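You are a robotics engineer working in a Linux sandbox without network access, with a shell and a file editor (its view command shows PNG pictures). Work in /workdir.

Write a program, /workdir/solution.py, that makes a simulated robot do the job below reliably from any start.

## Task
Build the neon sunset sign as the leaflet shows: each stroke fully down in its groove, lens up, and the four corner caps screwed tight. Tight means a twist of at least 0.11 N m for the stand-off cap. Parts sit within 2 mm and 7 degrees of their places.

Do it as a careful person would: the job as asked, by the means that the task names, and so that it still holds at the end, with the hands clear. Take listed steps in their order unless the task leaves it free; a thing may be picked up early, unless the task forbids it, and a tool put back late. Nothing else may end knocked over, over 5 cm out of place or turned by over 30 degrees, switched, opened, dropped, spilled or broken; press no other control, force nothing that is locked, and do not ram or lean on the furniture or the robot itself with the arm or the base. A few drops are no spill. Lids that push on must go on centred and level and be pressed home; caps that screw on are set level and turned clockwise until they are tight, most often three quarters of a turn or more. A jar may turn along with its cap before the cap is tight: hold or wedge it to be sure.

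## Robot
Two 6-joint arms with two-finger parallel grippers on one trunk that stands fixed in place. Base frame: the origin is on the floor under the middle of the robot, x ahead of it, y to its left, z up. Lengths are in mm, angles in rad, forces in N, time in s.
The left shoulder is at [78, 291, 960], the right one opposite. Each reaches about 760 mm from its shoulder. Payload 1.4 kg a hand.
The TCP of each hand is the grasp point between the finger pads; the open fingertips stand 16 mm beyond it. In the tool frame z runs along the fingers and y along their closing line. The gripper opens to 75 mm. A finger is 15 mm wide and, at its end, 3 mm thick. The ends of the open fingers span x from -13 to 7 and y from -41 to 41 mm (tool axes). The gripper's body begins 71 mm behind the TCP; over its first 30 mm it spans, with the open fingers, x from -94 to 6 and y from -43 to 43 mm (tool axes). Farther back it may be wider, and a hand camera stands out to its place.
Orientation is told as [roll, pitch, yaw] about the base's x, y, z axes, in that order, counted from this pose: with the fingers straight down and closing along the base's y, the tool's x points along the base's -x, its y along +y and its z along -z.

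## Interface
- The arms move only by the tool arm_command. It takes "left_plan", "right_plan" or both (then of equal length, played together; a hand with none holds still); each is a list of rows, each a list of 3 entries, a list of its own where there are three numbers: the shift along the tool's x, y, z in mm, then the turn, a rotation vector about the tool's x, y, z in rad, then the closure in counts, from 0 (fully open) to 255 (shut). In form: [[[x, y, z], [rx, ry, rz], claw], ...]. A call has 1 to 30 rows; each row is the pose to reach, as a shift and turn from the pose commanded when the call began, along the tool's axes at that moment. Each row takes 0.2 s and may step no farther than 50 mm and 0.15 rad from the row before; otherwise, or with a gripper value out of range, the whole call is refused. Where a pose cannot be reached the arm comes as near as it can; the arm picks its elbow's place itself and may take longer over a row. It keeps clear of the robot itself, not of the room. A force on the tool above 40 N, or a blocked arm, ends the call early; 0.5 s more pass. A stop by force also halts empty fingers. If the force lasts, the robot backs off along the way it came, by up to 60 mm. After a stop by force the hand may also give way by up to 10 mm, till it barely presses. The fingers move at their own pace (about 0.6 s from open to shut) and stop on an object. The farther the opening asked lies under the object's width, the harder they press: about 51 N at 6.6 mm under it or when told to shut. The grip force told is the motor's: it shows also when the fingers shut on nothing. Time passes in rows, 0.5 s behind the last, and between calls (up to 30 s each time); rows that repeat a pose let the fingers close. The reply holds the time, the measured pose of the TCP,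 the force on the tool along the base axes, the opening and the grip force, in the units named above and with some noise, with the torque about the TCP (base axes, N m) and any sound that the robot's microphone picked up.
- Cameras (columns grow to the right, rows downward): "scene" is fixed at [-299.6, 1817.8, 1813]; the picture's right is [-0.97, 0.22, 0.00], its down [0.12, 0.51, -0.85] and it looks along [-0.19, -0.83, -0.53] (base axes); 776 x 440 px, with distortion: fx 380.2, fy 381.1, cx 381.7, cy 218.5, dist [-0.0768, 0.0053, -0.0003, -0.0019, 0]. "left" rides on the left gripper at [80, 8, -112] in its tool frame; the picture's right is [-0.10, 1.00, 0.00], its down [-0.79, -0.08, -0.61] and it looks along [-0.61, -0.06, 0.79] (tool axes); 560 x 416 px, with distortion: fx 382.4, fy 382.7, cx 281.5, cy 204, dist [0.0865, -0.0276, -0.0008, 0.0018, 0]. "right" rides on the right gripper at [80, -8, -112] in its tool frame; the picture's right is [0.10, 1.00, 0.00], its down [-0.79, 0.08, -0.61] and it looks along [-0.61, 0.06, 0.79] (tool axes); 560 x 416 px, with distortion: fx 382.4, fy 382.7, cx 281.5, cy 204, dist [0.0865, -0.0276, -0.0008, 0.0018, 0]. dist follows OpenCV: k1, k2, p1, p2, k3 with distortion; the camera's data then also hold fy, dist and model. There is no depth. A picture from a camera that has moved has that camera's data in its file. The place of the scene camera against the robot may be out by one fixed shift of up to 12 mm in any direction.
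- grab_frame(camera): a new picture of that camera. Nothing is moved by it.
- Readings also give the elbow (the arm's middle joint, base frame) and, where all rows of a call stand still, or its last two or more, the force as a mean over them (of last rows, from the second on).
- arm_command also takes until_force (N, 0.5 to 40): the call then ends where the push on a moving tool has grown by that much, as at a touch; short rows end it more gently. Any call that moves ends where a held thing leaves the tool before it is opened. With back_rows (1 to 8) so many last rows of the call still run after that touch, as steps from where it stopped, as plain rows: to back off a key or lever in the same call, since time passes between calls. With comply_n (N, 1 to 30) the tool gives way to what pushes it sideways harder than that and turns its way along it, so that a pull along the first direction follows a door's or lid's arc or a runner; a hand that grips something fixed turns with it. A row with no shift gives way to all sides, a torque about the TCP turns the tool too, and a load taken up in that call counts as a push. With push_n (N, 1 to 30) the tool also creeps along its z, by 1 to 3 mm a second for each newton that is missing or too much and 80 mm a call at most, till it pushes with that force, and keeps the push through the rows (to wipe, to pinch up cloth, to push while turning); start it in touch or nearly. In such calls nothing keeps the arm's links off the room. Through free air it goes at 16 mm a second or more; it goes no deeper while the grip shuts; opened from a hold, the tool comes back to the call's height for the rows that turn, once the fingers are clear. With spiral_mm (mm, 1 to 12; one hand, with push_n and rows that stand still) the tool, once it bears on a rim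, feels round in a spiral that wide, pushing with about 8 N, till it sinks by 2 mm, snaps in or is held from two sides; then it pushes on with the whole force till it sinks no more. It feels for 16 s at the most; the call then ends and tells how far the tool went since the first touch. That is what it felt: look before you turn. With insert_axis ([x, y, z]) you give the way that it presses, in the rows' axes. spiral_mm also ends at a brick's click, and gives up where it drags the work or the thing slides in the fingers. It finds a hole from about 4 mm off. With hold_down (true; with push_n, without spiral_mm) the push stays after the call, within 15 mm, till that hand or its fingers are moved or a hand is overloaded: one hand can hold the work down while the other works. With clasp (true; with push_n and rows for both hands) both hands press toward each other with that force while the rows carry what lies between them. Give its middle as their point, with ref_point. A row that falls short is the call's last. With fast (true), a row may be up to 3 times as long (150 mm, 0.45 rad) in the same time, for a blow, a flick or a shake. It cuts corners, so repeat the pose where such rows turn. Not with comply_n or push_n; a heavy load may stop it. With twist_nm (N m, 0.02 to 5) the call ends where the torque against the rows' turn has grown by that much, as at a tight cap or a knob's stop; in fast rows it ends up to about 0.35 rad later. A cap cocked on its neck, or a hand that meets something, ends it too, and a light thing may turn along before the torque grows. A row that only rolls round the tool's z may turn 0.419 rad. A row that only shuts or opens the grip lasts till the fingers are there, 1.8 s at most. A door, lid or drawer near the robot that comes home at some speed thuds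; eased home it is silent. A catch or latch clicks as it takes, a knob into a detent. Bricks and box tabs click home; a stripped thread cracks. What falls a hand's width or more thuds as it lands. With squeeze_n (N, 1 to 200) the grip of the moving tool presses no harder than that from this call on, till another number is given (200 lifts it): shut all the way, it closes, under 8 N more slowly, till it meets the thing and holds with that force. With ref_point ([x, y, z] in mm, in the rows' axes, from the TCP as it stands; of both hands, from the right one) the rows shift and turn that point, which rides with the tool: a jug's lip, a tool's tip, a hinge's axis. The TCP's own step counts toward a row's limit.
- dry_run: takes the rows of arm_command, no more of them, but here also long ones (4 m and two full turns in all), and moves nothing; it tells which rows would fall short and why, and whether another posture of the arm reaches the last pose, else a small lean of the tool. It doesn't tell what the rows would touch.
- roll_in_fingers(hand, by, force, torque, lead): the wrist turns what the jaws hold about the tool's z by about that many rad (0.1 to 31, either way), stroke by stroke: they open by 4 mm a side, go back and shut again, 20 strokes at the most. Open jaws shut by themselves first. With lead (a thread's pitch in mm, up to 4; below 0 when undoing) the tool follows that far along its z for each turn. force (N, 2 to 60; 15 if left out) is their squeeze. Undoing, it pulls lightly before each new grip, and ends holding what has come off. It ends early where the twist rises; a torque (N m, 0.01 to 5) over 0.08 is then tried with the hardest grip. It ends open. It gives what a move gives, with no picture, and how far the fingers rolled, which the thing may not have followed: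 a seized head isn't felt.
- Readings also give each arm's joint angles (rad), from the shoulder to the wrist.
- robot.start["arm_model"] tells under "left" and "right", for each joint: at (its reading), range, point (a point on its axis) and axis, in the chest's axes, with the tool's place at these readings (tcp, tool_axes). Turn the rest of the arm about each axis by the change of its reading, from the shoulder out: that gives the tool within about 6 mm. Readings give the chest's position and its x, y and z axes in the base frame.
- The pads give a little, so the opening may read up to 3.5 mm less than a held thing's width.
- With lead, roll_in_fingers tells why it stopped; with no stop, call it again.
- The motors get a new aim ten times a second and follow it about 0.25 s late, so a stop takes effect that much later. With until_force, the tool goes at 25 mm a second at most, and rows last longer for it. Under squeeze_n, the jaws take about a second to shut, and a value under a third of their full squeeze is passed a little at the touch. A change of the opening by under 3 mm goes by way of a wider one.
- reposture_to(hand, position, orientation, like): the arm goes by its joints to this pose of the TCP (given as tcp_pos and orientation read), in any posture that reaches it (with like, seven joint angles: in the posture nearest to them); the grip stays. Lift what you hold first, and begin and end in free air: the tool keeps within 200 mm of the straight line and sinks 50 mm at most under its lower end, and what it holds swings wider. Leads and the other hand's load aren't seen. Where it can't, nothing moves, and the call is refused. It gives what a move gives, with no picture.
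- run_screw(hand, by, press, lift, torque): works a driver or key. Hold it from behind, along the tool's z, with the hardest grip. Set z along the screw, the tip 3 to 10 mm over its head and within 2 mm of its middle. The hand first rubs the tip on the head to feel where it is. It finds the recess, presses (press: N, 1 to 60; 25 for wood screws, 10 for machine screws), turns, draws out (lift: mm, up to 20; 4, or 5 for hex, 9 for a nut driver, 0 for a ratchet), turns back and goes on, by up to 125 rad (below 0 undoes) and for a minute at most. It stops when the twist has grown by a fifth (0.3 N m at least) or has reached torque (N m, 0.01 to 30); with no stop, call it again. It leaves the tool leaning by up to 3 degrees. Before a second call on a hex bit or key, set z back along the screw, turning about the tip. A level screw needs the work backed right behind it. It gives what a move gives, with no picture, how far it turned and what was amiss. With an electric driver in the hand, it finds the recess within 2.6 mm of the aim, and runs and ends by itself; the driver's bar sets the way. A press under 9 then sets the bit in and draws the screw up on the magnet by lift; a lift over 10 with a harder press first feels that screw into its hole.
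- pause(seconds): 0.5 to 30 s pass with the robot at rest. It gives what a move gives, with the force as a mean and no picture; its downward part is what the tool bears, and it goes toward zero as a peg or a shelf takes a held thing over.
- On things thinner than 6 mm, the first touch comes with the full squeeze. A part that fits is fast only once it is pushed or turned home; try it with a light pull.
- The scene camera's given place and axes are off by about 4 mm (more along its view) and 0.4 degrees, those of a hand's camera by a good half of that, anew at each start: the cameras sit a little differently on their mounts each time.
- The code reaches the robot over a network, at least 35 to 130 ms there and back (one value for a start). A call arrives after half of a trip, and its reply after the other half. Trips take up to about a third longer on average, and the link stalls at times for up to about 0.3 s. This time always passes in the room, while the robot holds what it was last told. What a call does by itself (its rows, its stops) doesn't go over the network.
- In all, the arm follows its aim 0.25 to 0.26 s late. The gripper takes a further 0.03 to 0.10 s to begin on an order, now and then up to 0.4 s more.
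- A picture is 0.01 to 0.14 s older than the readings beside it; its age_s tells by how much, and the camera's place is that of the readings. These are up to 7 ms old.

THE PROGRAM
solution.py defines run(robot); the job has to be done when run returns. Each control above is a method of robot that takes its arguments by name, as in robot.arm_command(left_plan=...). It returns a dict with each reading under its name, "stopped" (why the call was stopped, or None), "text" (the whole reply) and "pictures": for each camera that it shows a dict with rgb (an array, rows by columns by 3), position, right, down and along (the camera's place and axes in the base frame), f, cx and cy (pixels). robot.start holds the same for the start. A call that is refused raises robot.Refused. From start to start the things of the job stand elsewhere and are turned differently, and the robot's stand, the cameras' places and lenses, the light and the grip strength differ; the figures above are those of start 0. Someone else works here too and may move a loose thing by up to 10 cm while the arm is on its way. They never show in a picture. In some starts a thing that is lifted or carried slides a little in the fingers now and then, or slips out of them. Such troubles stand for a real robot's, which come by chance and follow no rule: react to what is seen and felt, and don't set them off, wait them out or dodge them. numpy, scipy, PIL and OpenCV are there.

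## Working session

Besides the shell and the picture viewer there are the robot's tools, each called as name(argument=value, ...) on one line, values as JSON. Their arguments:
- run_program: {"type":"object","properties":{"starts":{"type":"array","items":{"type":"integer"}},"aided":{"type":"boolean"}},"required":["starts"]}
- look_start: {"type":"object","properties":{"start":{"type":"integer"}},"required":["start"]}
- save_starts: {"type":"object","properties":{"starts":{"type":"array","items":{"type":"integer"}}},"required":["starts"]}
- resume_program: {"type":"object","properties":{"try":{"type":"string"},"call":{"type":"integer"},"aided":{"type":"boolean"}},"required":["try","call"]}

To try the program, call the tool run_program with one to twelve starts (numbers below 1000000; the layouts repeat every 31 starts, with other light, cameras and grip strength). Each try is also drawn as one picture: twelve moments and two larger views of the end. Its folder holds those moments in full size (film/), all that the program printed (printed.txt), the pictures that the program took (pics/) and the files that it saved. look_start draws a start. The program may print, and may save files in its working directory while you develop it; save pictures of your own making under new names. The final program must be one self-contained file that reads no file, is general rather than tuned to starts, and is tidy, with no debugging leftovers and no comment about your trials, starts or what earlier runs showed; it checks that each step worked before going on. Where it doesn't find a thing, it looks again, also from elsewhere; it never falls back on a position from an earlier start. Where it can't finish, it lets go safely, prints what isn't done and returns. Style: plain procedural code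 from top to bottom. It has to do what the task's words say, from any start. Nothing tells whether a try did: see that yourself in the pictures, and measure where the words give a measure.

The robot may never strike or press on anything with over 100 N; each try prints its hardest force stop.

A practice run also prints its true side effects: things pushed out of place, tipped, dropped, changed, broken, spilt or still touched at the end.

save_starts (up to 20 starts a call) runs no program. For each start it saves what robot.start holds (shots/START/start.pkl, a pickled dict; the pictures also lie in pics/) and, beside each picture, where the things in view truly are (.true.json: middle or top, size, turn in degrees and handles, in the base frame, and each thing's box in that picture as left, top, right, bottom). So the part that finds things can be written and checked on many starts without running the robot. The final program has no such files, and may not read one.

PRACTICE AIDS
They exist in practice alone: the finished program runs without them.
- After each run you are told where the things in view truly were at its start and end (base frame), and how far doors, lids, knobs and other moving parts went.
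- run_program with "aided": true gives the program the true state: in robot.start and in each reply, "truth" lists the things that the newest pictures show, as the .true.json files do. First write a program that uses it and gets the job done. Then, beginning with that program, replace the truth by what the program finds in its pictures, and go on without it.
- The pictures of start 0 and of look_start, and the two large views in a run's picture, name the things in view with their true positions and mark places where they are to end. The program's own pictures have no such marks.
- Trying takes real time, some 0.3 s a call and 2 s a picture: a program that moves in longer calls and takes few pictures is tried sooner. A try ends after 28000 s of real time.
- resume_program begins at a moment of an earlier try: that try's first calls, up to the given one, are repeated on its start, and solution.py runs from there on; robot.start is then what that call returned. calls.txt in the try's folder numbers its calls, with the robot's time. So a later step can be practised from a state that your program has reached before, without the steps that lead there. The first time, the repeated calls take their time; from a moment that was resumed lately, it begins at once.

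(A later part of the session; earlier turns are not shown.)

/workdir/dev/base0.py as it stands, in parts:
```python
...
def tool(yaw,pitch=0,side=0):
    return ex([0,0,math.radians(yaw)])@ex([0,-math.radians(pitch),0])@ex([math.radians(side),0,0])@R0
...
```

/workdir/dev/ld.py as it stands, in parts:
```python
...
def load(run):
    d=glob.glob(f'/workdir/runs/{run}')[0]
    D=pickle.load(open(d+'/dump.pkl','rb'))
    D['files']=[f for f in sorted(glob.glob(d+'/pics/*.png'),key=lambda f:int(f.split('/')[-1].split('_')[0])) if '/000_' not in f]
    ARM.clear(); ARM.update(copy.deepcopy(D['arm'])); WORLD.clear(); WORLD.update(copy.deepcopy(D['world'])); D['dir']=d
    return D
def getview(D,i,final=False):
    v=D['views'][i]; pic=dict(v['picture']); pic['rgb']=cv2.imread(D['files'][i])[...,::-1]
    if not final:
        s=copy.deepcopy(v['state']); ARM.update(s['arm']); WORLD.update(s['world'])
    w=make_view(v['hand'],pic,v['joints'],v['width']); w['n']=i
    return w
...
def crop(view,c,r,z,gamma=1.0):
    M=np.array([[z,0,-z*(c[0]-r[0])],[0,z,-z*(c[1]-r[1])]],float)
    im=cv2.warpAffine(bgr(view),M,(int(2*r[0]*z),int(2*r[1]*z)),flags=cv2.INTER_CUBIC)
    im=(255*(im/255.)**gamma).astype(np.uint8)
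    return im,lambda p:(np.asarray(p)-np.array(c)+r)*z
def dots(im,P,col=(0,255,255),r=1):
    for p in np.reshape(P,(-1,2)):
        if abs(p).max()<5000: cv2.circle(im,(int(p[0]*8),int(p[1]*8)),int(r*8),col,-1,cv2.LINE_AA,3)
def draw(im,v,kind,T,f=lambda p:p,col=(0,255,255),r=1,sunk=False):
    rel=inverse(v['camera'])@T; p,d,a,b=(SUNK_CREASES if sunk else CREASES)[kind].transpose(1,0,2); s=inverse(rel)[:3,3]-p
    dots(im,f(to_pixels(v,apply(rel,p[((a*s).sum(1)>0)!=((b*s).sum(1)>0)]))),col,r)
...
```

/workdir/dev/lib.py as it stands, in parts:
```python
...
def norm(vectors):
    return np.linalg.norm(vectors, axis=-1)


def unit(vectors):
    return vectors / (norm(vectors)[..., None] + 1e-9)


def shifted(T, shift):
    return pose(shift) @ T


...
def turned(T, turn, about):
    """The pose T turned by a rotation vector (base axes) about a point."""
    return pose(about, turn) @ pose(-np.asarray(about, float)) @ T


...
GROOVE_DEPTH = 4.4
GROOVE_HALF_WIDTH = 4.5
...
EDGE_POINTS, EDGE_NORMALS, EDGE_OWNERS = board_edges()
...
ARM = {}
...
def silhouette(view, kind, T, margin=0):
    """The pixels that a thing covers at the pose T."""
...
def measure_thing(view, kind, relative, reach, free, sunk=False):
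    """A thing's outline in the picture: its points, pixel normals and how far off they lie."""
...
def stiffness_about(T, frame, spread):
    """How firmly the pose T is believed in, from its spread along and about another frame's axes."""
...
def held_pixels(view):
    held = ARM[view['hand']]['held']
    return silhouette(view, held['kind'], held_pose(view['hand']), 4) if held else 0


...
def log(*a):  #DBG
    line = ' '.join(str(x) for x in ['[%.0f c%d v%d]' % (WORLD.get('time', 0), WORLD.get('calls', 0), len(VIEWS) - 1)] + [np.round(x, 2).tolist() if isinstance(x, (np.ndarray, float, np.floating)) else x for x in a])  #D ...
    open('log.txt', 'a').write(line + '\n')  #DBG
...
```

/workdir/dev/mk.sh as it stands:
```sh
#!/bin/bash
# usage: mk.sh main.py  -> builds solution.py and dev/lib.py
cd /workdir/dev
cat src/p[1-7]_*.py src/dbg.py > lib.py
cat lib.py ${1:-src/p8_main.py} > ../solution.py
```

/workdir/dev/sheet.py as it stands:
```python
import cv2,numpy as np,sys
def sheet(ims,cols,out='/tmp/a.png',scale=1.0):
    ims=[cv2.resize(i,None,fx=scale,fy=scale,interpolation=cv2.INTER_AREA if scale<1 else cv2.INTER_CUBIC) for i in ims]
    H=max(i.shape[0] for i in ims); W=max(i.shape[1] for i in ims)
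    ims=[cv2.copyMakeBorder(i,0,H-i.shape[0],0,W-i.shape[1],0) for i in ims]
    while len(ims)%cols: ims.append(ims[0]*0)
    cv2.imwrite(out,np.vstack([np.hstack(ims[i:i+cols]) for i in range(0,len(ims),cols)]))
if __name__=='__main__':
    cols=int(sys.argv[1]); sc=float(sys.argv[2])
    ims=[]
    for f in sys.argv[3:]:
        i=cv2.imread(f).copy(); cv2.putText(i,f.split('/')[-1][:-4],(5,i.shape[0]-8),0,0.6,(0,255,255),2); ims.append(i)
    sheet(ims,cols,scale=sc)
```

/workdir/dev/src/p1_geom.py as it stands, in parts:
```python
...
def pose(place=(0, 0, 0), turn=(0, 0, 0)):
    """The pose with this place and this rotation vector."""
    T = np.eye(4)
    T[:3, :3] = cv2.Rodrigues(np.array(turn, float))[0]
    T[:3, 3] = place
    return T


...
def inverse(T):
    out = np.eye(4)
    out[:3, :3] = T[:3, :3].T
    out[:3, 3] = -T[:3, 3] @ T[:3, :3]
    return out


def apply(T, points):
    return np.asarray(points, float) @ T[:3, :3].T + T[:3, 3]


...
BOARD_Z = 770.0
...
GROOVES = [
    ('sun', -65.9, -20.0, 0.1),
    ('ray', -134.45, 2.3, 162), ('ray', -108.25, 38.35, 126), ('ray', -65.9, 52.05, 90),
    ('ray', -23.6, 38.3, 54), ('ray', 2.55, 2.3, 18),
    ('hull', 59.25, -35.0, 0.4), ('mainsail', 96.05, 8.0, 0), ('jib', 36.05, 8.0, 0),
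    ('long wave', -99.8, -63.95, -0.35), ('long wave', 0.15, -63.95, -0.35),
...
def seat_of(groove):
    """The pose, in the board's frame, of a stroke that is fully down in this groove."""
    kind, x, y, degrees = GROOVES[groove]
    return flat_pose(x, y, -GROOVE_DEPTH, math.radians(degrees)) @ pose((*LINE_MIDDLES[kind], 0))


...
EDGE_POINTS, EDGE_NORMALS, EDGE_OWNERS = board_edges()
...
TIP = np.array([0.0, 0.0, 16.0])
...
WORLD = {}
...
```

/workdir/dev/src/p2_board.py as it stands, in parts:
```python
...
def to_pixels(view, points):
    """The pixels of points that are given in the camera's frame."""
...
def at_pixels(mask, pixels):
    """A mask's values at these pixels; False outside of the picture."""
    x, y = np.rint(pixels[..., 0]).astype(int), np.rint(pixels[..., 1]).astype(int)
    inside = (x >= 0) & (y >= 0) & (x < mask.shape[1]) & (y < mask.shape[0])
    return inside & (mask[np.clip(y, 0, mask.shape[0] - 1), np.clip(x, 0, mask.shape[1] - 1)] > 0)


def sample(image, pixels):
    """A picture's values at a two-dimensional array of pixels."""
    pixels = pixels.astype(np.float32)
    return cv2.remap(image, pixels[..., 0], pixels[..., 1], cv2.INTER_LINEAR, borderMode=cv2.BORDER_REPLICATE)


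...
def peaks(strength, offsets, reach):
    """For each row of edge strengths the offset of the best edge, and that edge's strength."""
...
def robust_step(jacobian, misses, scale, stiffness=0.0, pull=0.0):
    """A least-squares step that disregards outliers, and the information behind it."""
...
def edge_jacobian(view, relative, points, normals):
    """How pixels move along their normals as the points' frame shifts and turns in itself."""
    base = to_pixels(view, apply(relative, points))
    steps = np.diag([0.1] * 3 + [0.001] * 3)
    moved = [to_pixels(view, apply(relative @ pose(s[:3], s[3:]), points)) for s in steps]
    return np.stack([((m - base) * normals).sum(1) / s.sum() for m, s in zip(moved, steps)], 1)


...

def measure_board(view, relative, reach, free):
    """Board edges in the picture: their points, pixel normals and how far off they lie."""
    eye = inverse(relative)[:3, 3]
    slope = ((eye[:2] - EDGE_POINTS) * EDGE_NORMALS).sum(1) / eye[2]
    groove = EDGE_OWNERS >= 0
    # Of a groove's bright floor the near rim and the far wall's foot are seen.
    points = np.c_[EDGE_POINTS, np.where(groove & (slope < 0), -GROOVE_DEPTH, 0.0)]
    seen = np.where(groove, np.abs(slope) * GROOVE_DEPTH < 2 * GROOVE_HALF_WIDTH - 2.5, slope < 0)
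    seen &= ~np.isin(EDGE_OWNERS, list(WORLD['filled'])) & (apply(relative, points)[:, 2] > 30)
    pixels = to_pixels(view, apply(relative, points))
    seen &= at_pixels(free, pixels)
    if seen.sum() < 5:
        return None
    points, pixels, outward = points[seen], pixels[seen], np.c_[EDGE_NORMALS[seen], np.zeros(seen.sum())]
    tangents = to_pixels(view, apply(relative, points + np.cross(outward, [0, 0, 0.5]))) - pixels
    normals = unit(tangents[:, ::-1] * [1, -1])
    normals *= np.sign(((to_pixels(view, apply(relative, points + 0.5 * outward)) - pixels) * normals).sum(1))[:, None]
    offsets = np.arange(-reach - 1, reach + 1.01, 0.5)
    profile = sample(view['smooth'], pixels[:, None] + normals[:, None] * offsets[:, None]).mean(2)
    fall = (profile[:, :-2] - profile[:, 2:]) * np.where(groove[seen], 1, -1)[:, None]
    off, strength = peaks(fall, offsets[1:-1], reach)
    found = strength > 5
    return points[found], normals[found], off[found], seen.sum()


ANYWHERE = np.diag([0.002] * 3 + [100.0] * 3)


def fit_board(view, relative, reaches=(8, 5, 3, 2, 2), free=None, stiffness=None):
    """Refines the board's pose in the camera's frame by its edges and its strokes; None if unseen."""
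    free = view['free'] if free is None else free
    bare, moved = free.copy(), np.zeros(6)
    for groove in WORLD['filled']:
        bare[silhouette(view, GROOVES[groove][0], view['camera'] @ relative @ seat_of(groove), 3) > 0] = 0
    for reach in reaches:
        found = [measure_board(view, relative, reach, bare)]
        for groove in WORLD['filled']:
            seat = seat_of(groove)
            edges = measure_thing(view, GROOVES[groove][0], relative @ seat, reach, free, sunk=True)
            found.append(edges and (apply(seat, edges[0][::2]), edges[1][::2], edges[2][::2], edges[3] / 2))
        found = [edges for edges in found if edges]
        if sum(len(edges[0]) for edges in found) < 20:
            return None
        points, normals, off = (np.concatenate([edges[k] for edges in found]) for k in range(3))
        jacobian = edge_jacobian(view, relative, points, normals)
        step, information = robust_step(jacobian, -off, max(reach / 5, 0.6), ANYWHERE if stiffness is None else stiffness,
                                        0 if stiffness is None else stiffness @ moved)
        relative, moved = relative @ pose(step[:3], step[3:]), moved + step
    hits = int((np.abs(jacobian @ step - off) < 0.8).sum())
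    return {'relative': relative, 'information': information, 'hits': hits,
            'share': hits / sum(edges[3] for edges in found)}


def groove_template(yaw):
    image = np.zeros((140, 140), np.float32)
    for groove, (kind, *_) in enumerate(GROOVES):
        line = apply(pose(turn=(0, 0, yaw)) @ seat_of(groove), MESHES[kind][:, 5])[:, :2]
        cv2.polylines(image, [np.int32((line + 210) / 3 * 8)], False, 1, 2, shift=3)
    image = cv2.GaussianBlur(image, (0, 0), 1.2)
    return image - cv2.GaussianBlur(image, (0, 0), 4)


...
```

```bash
cd /workdir/dev; cat > bview.py <<'E'
from ld import *
def bview(run,i,z=1.5):
    D=load(run); v=getview(D,i); hid=held_pixels(v); free=v['free']&(1-hid); vv=dict(v,free=free)
    tip=apply(tool(v['hand']),TIP); board=WORLD['board']
    fit=fit_board(vv,inverse(v['camera'])@board,stiffness=stiffness_about(board,pose((tip[0],tip[1],BOARD_Z)),(3,3,1,.004,.004,.02)))
    im,f=crop(v,(280,150),np.array([280,150]),z,0.7)
    rel=fit['relative']; bare=free.copy()
    for g in WORLD['filled']: bare[silhouette(v,GROOVES[g][0],v['camera']@rel@seat_of(g),3)>0]=0
    orig=lib.peaks; got=[]
    e=measure_board(v,rel,2,bare)
    P=np.c_[EDGE_POINTS,0*EDGE_OWNERS][~np.isin(EDGE_OWNERS,list(WORLD['filled']))]; px=to_pixels(v,apply(rel,P)); dots(im,f(px[at_pixels(bare,px)]),(255,0,255),0.7)
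    if e: px=to_pixels(v,apply(rel,e[0])); dots(im,f(px[abs(e[2])<0.8]),(0,255,0),1.2); dots(im,f(px[abs(e[2])>=0.8]),(0,0,255),1.2); print('edges',(abs(e[2])<0.8).sum(),e[3])
    for g in WORLD['filled']:
        k=GROOVES[g][0]; e=measure_thing(v,k,rel@seat_of(g),2,free,True)
        if e:
            draw(im,v,k,v['camera']@rel@seat_of(g),f,(255,0,255),0.7,True); px=to_pixels(v,apply(rel@seat_of(g),e[0])); dots(im,f(px[abs(e[2])<0.8]),(0,255,0),1.2); dots(im,f(px[abs(e[2])>=0.8]),(0,0,255),1.2); print(k,(abs(e[2])<0.8).sum(),e[3],end='; ')
    print(fit['hits'],fit['share']); return im
if __name__=='__main__':
    import sys
    sheet([bview('%s_start%s'%(sys.argv[1],a.split(':')[0]),int(a.split(':')[1])) for a in sys.argv[2:]],2,scale=0.8)
E
python3 bview.py 016 4:137 5:68 0:147 5:172 2:154 6:100
```

```text
edges 23 40
sun 5 34; ray 16 19; ray 25 47; hull 19 35; mainsail 0 33; jib 49 103; long wave 20 37; long wave 33 85; short wave 25 64; short wave 5 17; gull 7 59; 132 0.42649434571890144
edges 113 202
sun 14 74; ray 17 47; ray 26 47; ray 12 42; ray 11 47; 153 0.46153846153846156
edges 15 25
gull 20 58; 31 0.5740740740740741
edges 29 51
sun 11 15; ray 29 47; mainsail 11 26; jib 63 102; long wave 20 60; gull 4 57; 100 0.4914004914004914
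edges 60 87
hull 51 108; mainsail 59 134; jib 19 30; 134 0.6036036036036037
edges 145 249
sun 11 27; ray 3 10; ray 16 47; ray 20 47; ray 6 9; 169 0.5273010920436817
```

View /tmp/a.png

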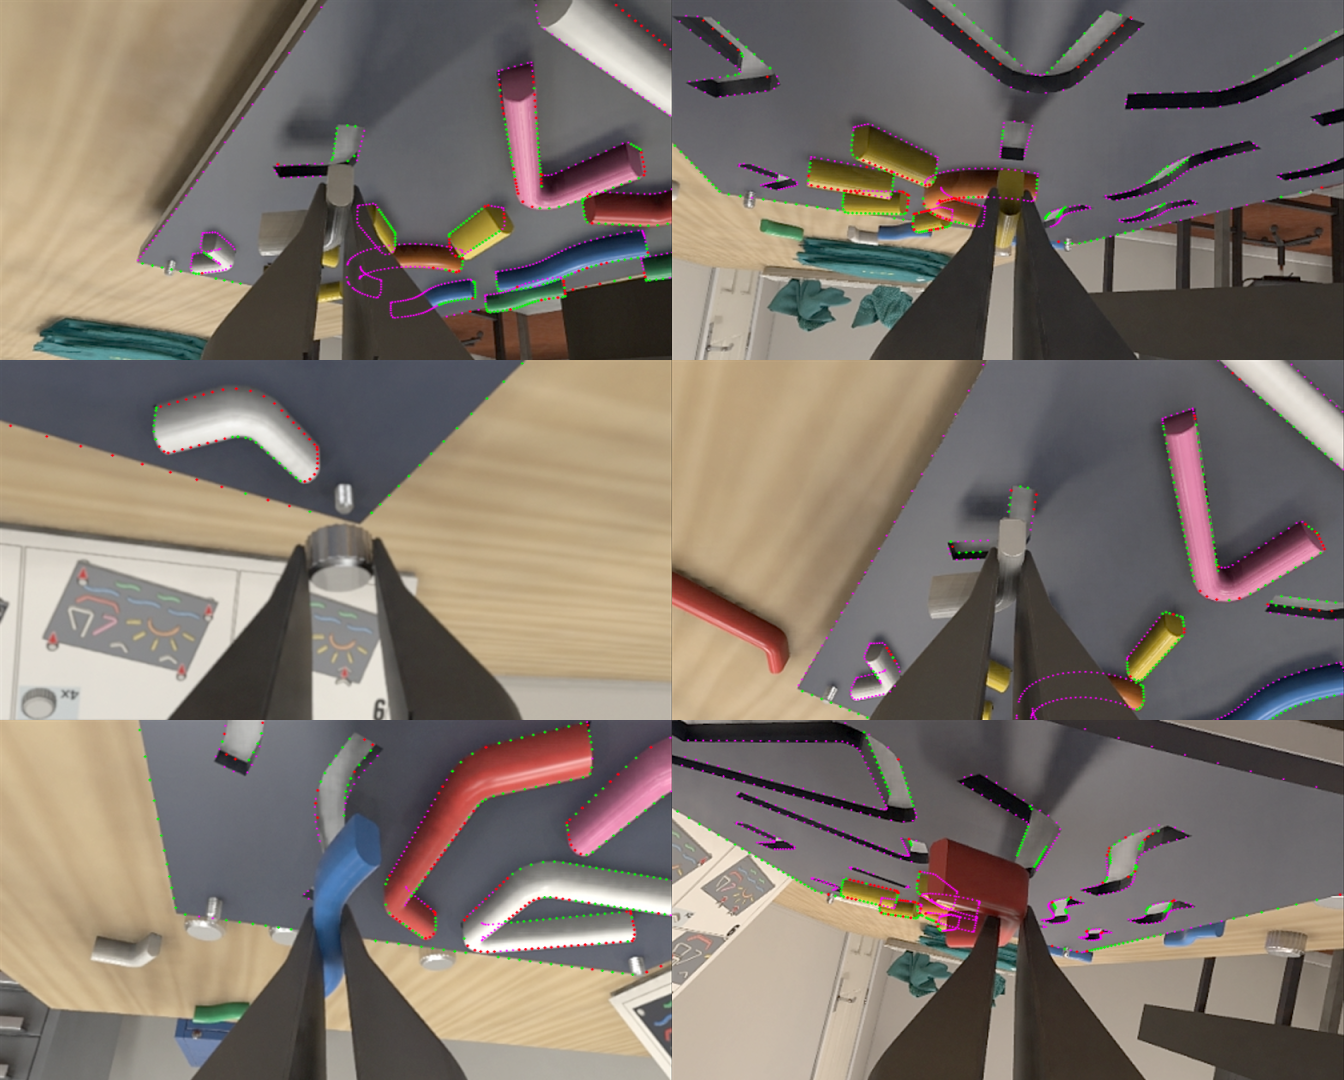

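```bash
cd /workdir/dev; grep -n -i -A22 "def .*pull\|def .*drag" x_*.py base0.py | cut -c1-200 | head -50; python3 - <<'E'
import re
p='src/p2_board.py'; s=open(p).read()
a=s.index('def measure_board'); b=s.index('ANYWHERE =')
s=s[:a]+'''def board_outline(eye):
    """The board's edges that show from this place: points, outward normals, and +1 where the inside is brighter."""
    slope = ((eye[:2] - EDGE_POINTS) * EDGE_NORMALS).sum(1) / eye[2]
    empty, wall = (EDGE_OWNERS >= 0) & ~np.isin(EDGE_OWNERS, list(WORLD['filled'])), np.abs(slope) * GROOVE_DEPTH
    floor = empty & (wall < 2 * GROOVE_HALF_WIDTH - 2.5)
    # A groove has a bright floor and dark walls; of the board's rim only the far side is sharp.
    sorts = [(floor & (slope >= 0), 0, 1), (floor & (slope < 0), -GROOVE_DEPTH, 1),
             (empty & (slope < 0) & (wall > 3), 0, -1), (empty & (slope > 0) & (wall > 2 * GROOVE_HALF_WIDTH), 0, -1),
             ((EDGE_OWNERS < 0) & (slope < 0), 0, -1)]
    points, normals, signs = (np.concatenate(column) for column in zip(*[
        (np.c_[EDGE_POINTS[chosen], np.full(chosen.sum(), z)], EDGE_NORMALS[chosen], np.full(chosen.sum(), sign))
        for chosen, z, sign in sorts]))
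    return points, np.c_[normals, np.zeros(len(normals))], signs


def measure_board(view, relative, reach, free):
    """Board edges in the picture: their points, pixel normals and how far off they lie."""
    points, outward, signs = board_outline(inverse(relative)[:3, 3])
    pixels = to_pixels(view, apply(relative, points))
    tangents = to_pixels(view, apply(relative, points + np.cross(outward, [0, 0, 0.5]))) - pixels
    normals = unit(tangents[:, ::-1] * [1, -1])
    scale = ((to_pixels(view, apply(relative, points + outward)) - pixels) * normals).sum(1)
    seen = (apply(relative, points)[:, 2] > 30) & at_pixels(free, pixels) & (np.abs(scale) > 0.5)
    if seen.sum() < 5:
        return None
    points, pixels, normals = points[seen], pixels[seen], (normals * np.sign(scale)[:, None])[seen]
    offsets = np.arange(-reach - 1, reach + 1.01, 0.5)
    profile = np.sqrt(sample(view['smooth'], pixels[:, None] + normals[:, None] * offsets[:, None]).mean(2))
    off, strength = peaks((profile[:, :-2] - profile[:, 2:]) * signs[seen, None], offsets[1:-1], reach)
    found = strength > 0.28
    return points[found], normals[found], off[found], seen.sum()


'''+s[b:]
a=s.index('def fit_board'); b=s.index('def groove_template')
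s=s[:a]+'''def fit_board(view, relative, reaches=(8, 5, 3, 2, 2), stiffness=None):
    """Refines the board's pose in the camera's frame by its edges and its strokes; None if unseen."""
    bare, moved, strokes = view['free'].copy(), np.zeros(6), []
    for groove in sorted(WORLD['filled'], key=lambda groove: norm((relative @ seat_of(groove))[:3, 3])):
        strokes.append((GROOVES[groove][0], seat_of(groove), bare.copy()))
        bare[silhouette(view, GROOVES[groove][0], view['camera'] @ relative @ seat_of(groove), 3) > 0] = 0
    for reach in reaches:
        edges = measure_board(view, relative, reach, bare)
        found = [(*edges, np.ones(len(edges[0])))] if edges else []
        for kind, seat, free in strokes:
            edges = measure_thing(view, kind, relative @ seat, reach + 1, free, sunk=True)
            if edges:
                # A stroke has some play in its groove, which counts for more from close by.
                play = 1 + 220 / norm(apply(relative @ seat, edges[0][::2]))
                found.append((apply(seat, edges[0][::2]), edges[1][::2], edges[2][::2], edges[3] / 2, play))
        if sum(len(edges[0]) for edges in found) < 15:
            return None
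        points, normals, off, play = (np.concatenate([edges[k] for edges in found]) for k in (0, 1, 2, 4))
        jacobian, off = edge_jacobian(view, relative, points, normals) / play[:, None], off / play
        step, information = robust_step(jacobian, -off, max(reach / 5, 0.6), ANYWHERE if stiffness is None else stiffness,
                                        0 if stiffness is None else stiffness @ moved)
        relative, moved = relative @ pose(step[:3], step[3:]), moved + step
    hits = int((np.abs(jacobian @ step - off) < 0.8).sum())
    return {'relative': relative, 'information': information, 'hits': hits,
            'share': hits / sum(edges[3] for edges in found)}


'''+s[b:]
open(p,'w').write(s)
E
cp lib.py lib_old.py; ./mk.sh; cat > t.py <<'E'
from ld import *
import lib_old as old
rng=np.random.default_rng(0)
rows=[]
for s in (0,2,4,5,6,7):
    D=load('016_start%d'%s)
    vs=sorted({int(re.match(r'\[\d+ c\d+ v(\d+)',l).group(1)) for l in open(D['dir']+'/log.txt') if ']   board' in l})
    for i in vs[::2]:
        v=getview(D,i); old.ARM.update(ARM); old.WORLD.update(WORLD); board=WORLD['board']
        tb=[t for t in D['views'][i]['truth'] if 'board' in t['name']]
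        vv=dict(v,free=v['free']&(1-held_pixels(v))); tip=apply(tool(v['hand']),TIP); about=pose((tip[0],tip[1],BOARD_Z))
        st=stiffness_about(board,about,(3,3,1,.004,.004,.02))
        a=old.fit_board(vv,inverse(v['camera'])@board,stiffness=st); b=fit_board(vv,inverse(v['camera'])@board,stiffness=st)
        ang=rng.uniform(0,7); wrong=turned(shifted(board,rng.uniform(7,25)*np.array([math.cos(ang),math.sin(ang),0])),(0,0,rng.normal()*0.04),tip)
        c=fit_board(vv,inverse(v['camera'])@wrong,stiffness=st)
        if not a or not b: print(s,i,'none',bool(a),bool(b)); continue
        loc=apply(inverse(board),about[:3,3]); P=lambda f:apply(v['camera']@f['relative'],loc)
        rows.append([s,i,a['hits'],a['share'],b['hits'],b['share'],*(P(b)-P(a)),norm(P(b)-about[:3,3])]+([c['hits'],c['share'],norm(P(c)-P(b))] if c else [0,0,99]))
R=np.array(rows); np.set_printoptions(precision=2)
print('share old/new pct',np.percentile(R[:,[3,5]],[5,10,25,50,75],axis=0).T); print('diff mean/std',R[:,6:9].mean(0),R[:,6:9].std(0))
print(R[np.argsort(R[:,5])[:22],:10])
W=R[R[:,12]>2]; print('wrong fits',len(W),'of',len(R)); print(W[np.argsort(-W[:,11])[:8]][:,[0,1,4,5,10,11,12]])
E
time python3 t.py
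```

```text
share old/new pct [[0.28 0.41 0.53 0.65 0.77]
 [0.27 0.5  0.66 0.75 0.86]]
diff mean/std [ 0.04  0.01 -0.07] [0.49 0.67 0.38]
[[  2.   220.    12.     0.03  14.     0.04  -1.99   0.69   0.57   0.19]
 [  2.   139.    17.     0.05  17.     0.05   0.12  -0.01  -0.02   3.47]
 [  2.   136.    10.     0.04  20.     0.07   0.81   2.06  -1.     2.33]
 [  2.   204.    14.     0.05  19.     0.08   0.37   2.85   0.41   3.54]
 [  2.    66.    24.     0.08  25.     0.08  -0.24   0.01   0.44   3.01]
 [  2.   223.    23.     0.06  27.     0.08  -0.81  -0.35  -0.26   5.67]
 [  0.   180.    18.     0.08  18.     0.08  -2.06  -3.19   0.01   0.65]
 [  6.   186.    29.     0.08  30.     0.1    1.59  -1.64  -0.58   3.55]
 [  2.   133.    31.     0.14  26.     0.11   2.42   0.79   0.47   1.28]
 [  2.    93.    73.     0.26  56.     0.19   0.29   0.33  -0.2    2.53]
 [  0.   173.    42.     0.32  37.     0.25   0.06   0.08  -0.11   3.81]
 [  7.   166.    26.     0.15  47.     0.27   0.02  -2.48   0.68   2.67]
 [  7.   168.    47.     0.3   50.     0.32  -0.06   5.07   0.08   6.28]
 [  4.   157.    36.     0.32  38.     0.34  -0.02  -0.17  -0.08   1.38]
 [  4.   155.    38.     0.35  40.     0.36  -0.01   0.02  -0.09   1.18]
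 [  5.   189.    27.     0.28  38.     0.38   1.44  -2.17   0.93   1.58]
 [  5.   191.    31.     0.33  42.     0.41  -1.47  -0.26  -1.16   3.8 ]
 [  2.    95.   148.     0.36 213.     0.46  -0.24  -1.24  -0.25   6.03]
 [  6.   184.   161.     0.43 152.     0.48  -0.27  -0.11   0.05   9.13]
 [  4.   135.   113.     0.37 132.     0.49   1.16  -0.69   0.23   2.39]
 [  4.   138.   123.     0.41 132.     0.49  -0.28   0.34  -0.42   2.41]
 [  5.   184.    42.     0.45  46.     0.5    0.01  -0.02   0.04   1.71]]
wrong fits 183 of 216
[[  7.   161.    40.     0.66  40.     0.66   2.1 ]
 [  4.   190.    56.     0.99  20.     0.55  24.4 ]
 [  6.   140.   194.     0.84 122.     0.55   2.46]
 [  4.    90.   260.     0.71 156.     0.42   3.15]
 [  5.   147.   300.     0.68 171.     0.39   6.25]
 [  6.   201.    44.     0.68  23.     0.37   5.54]
 [  2.   125.   217.     0.67 121.     0.36   7.75]
 [  7.   177.    81.     0.78  35.     0.35   8.27]]
real	0m22.324s
user	0m21.699s
sys	0m0.245s
```

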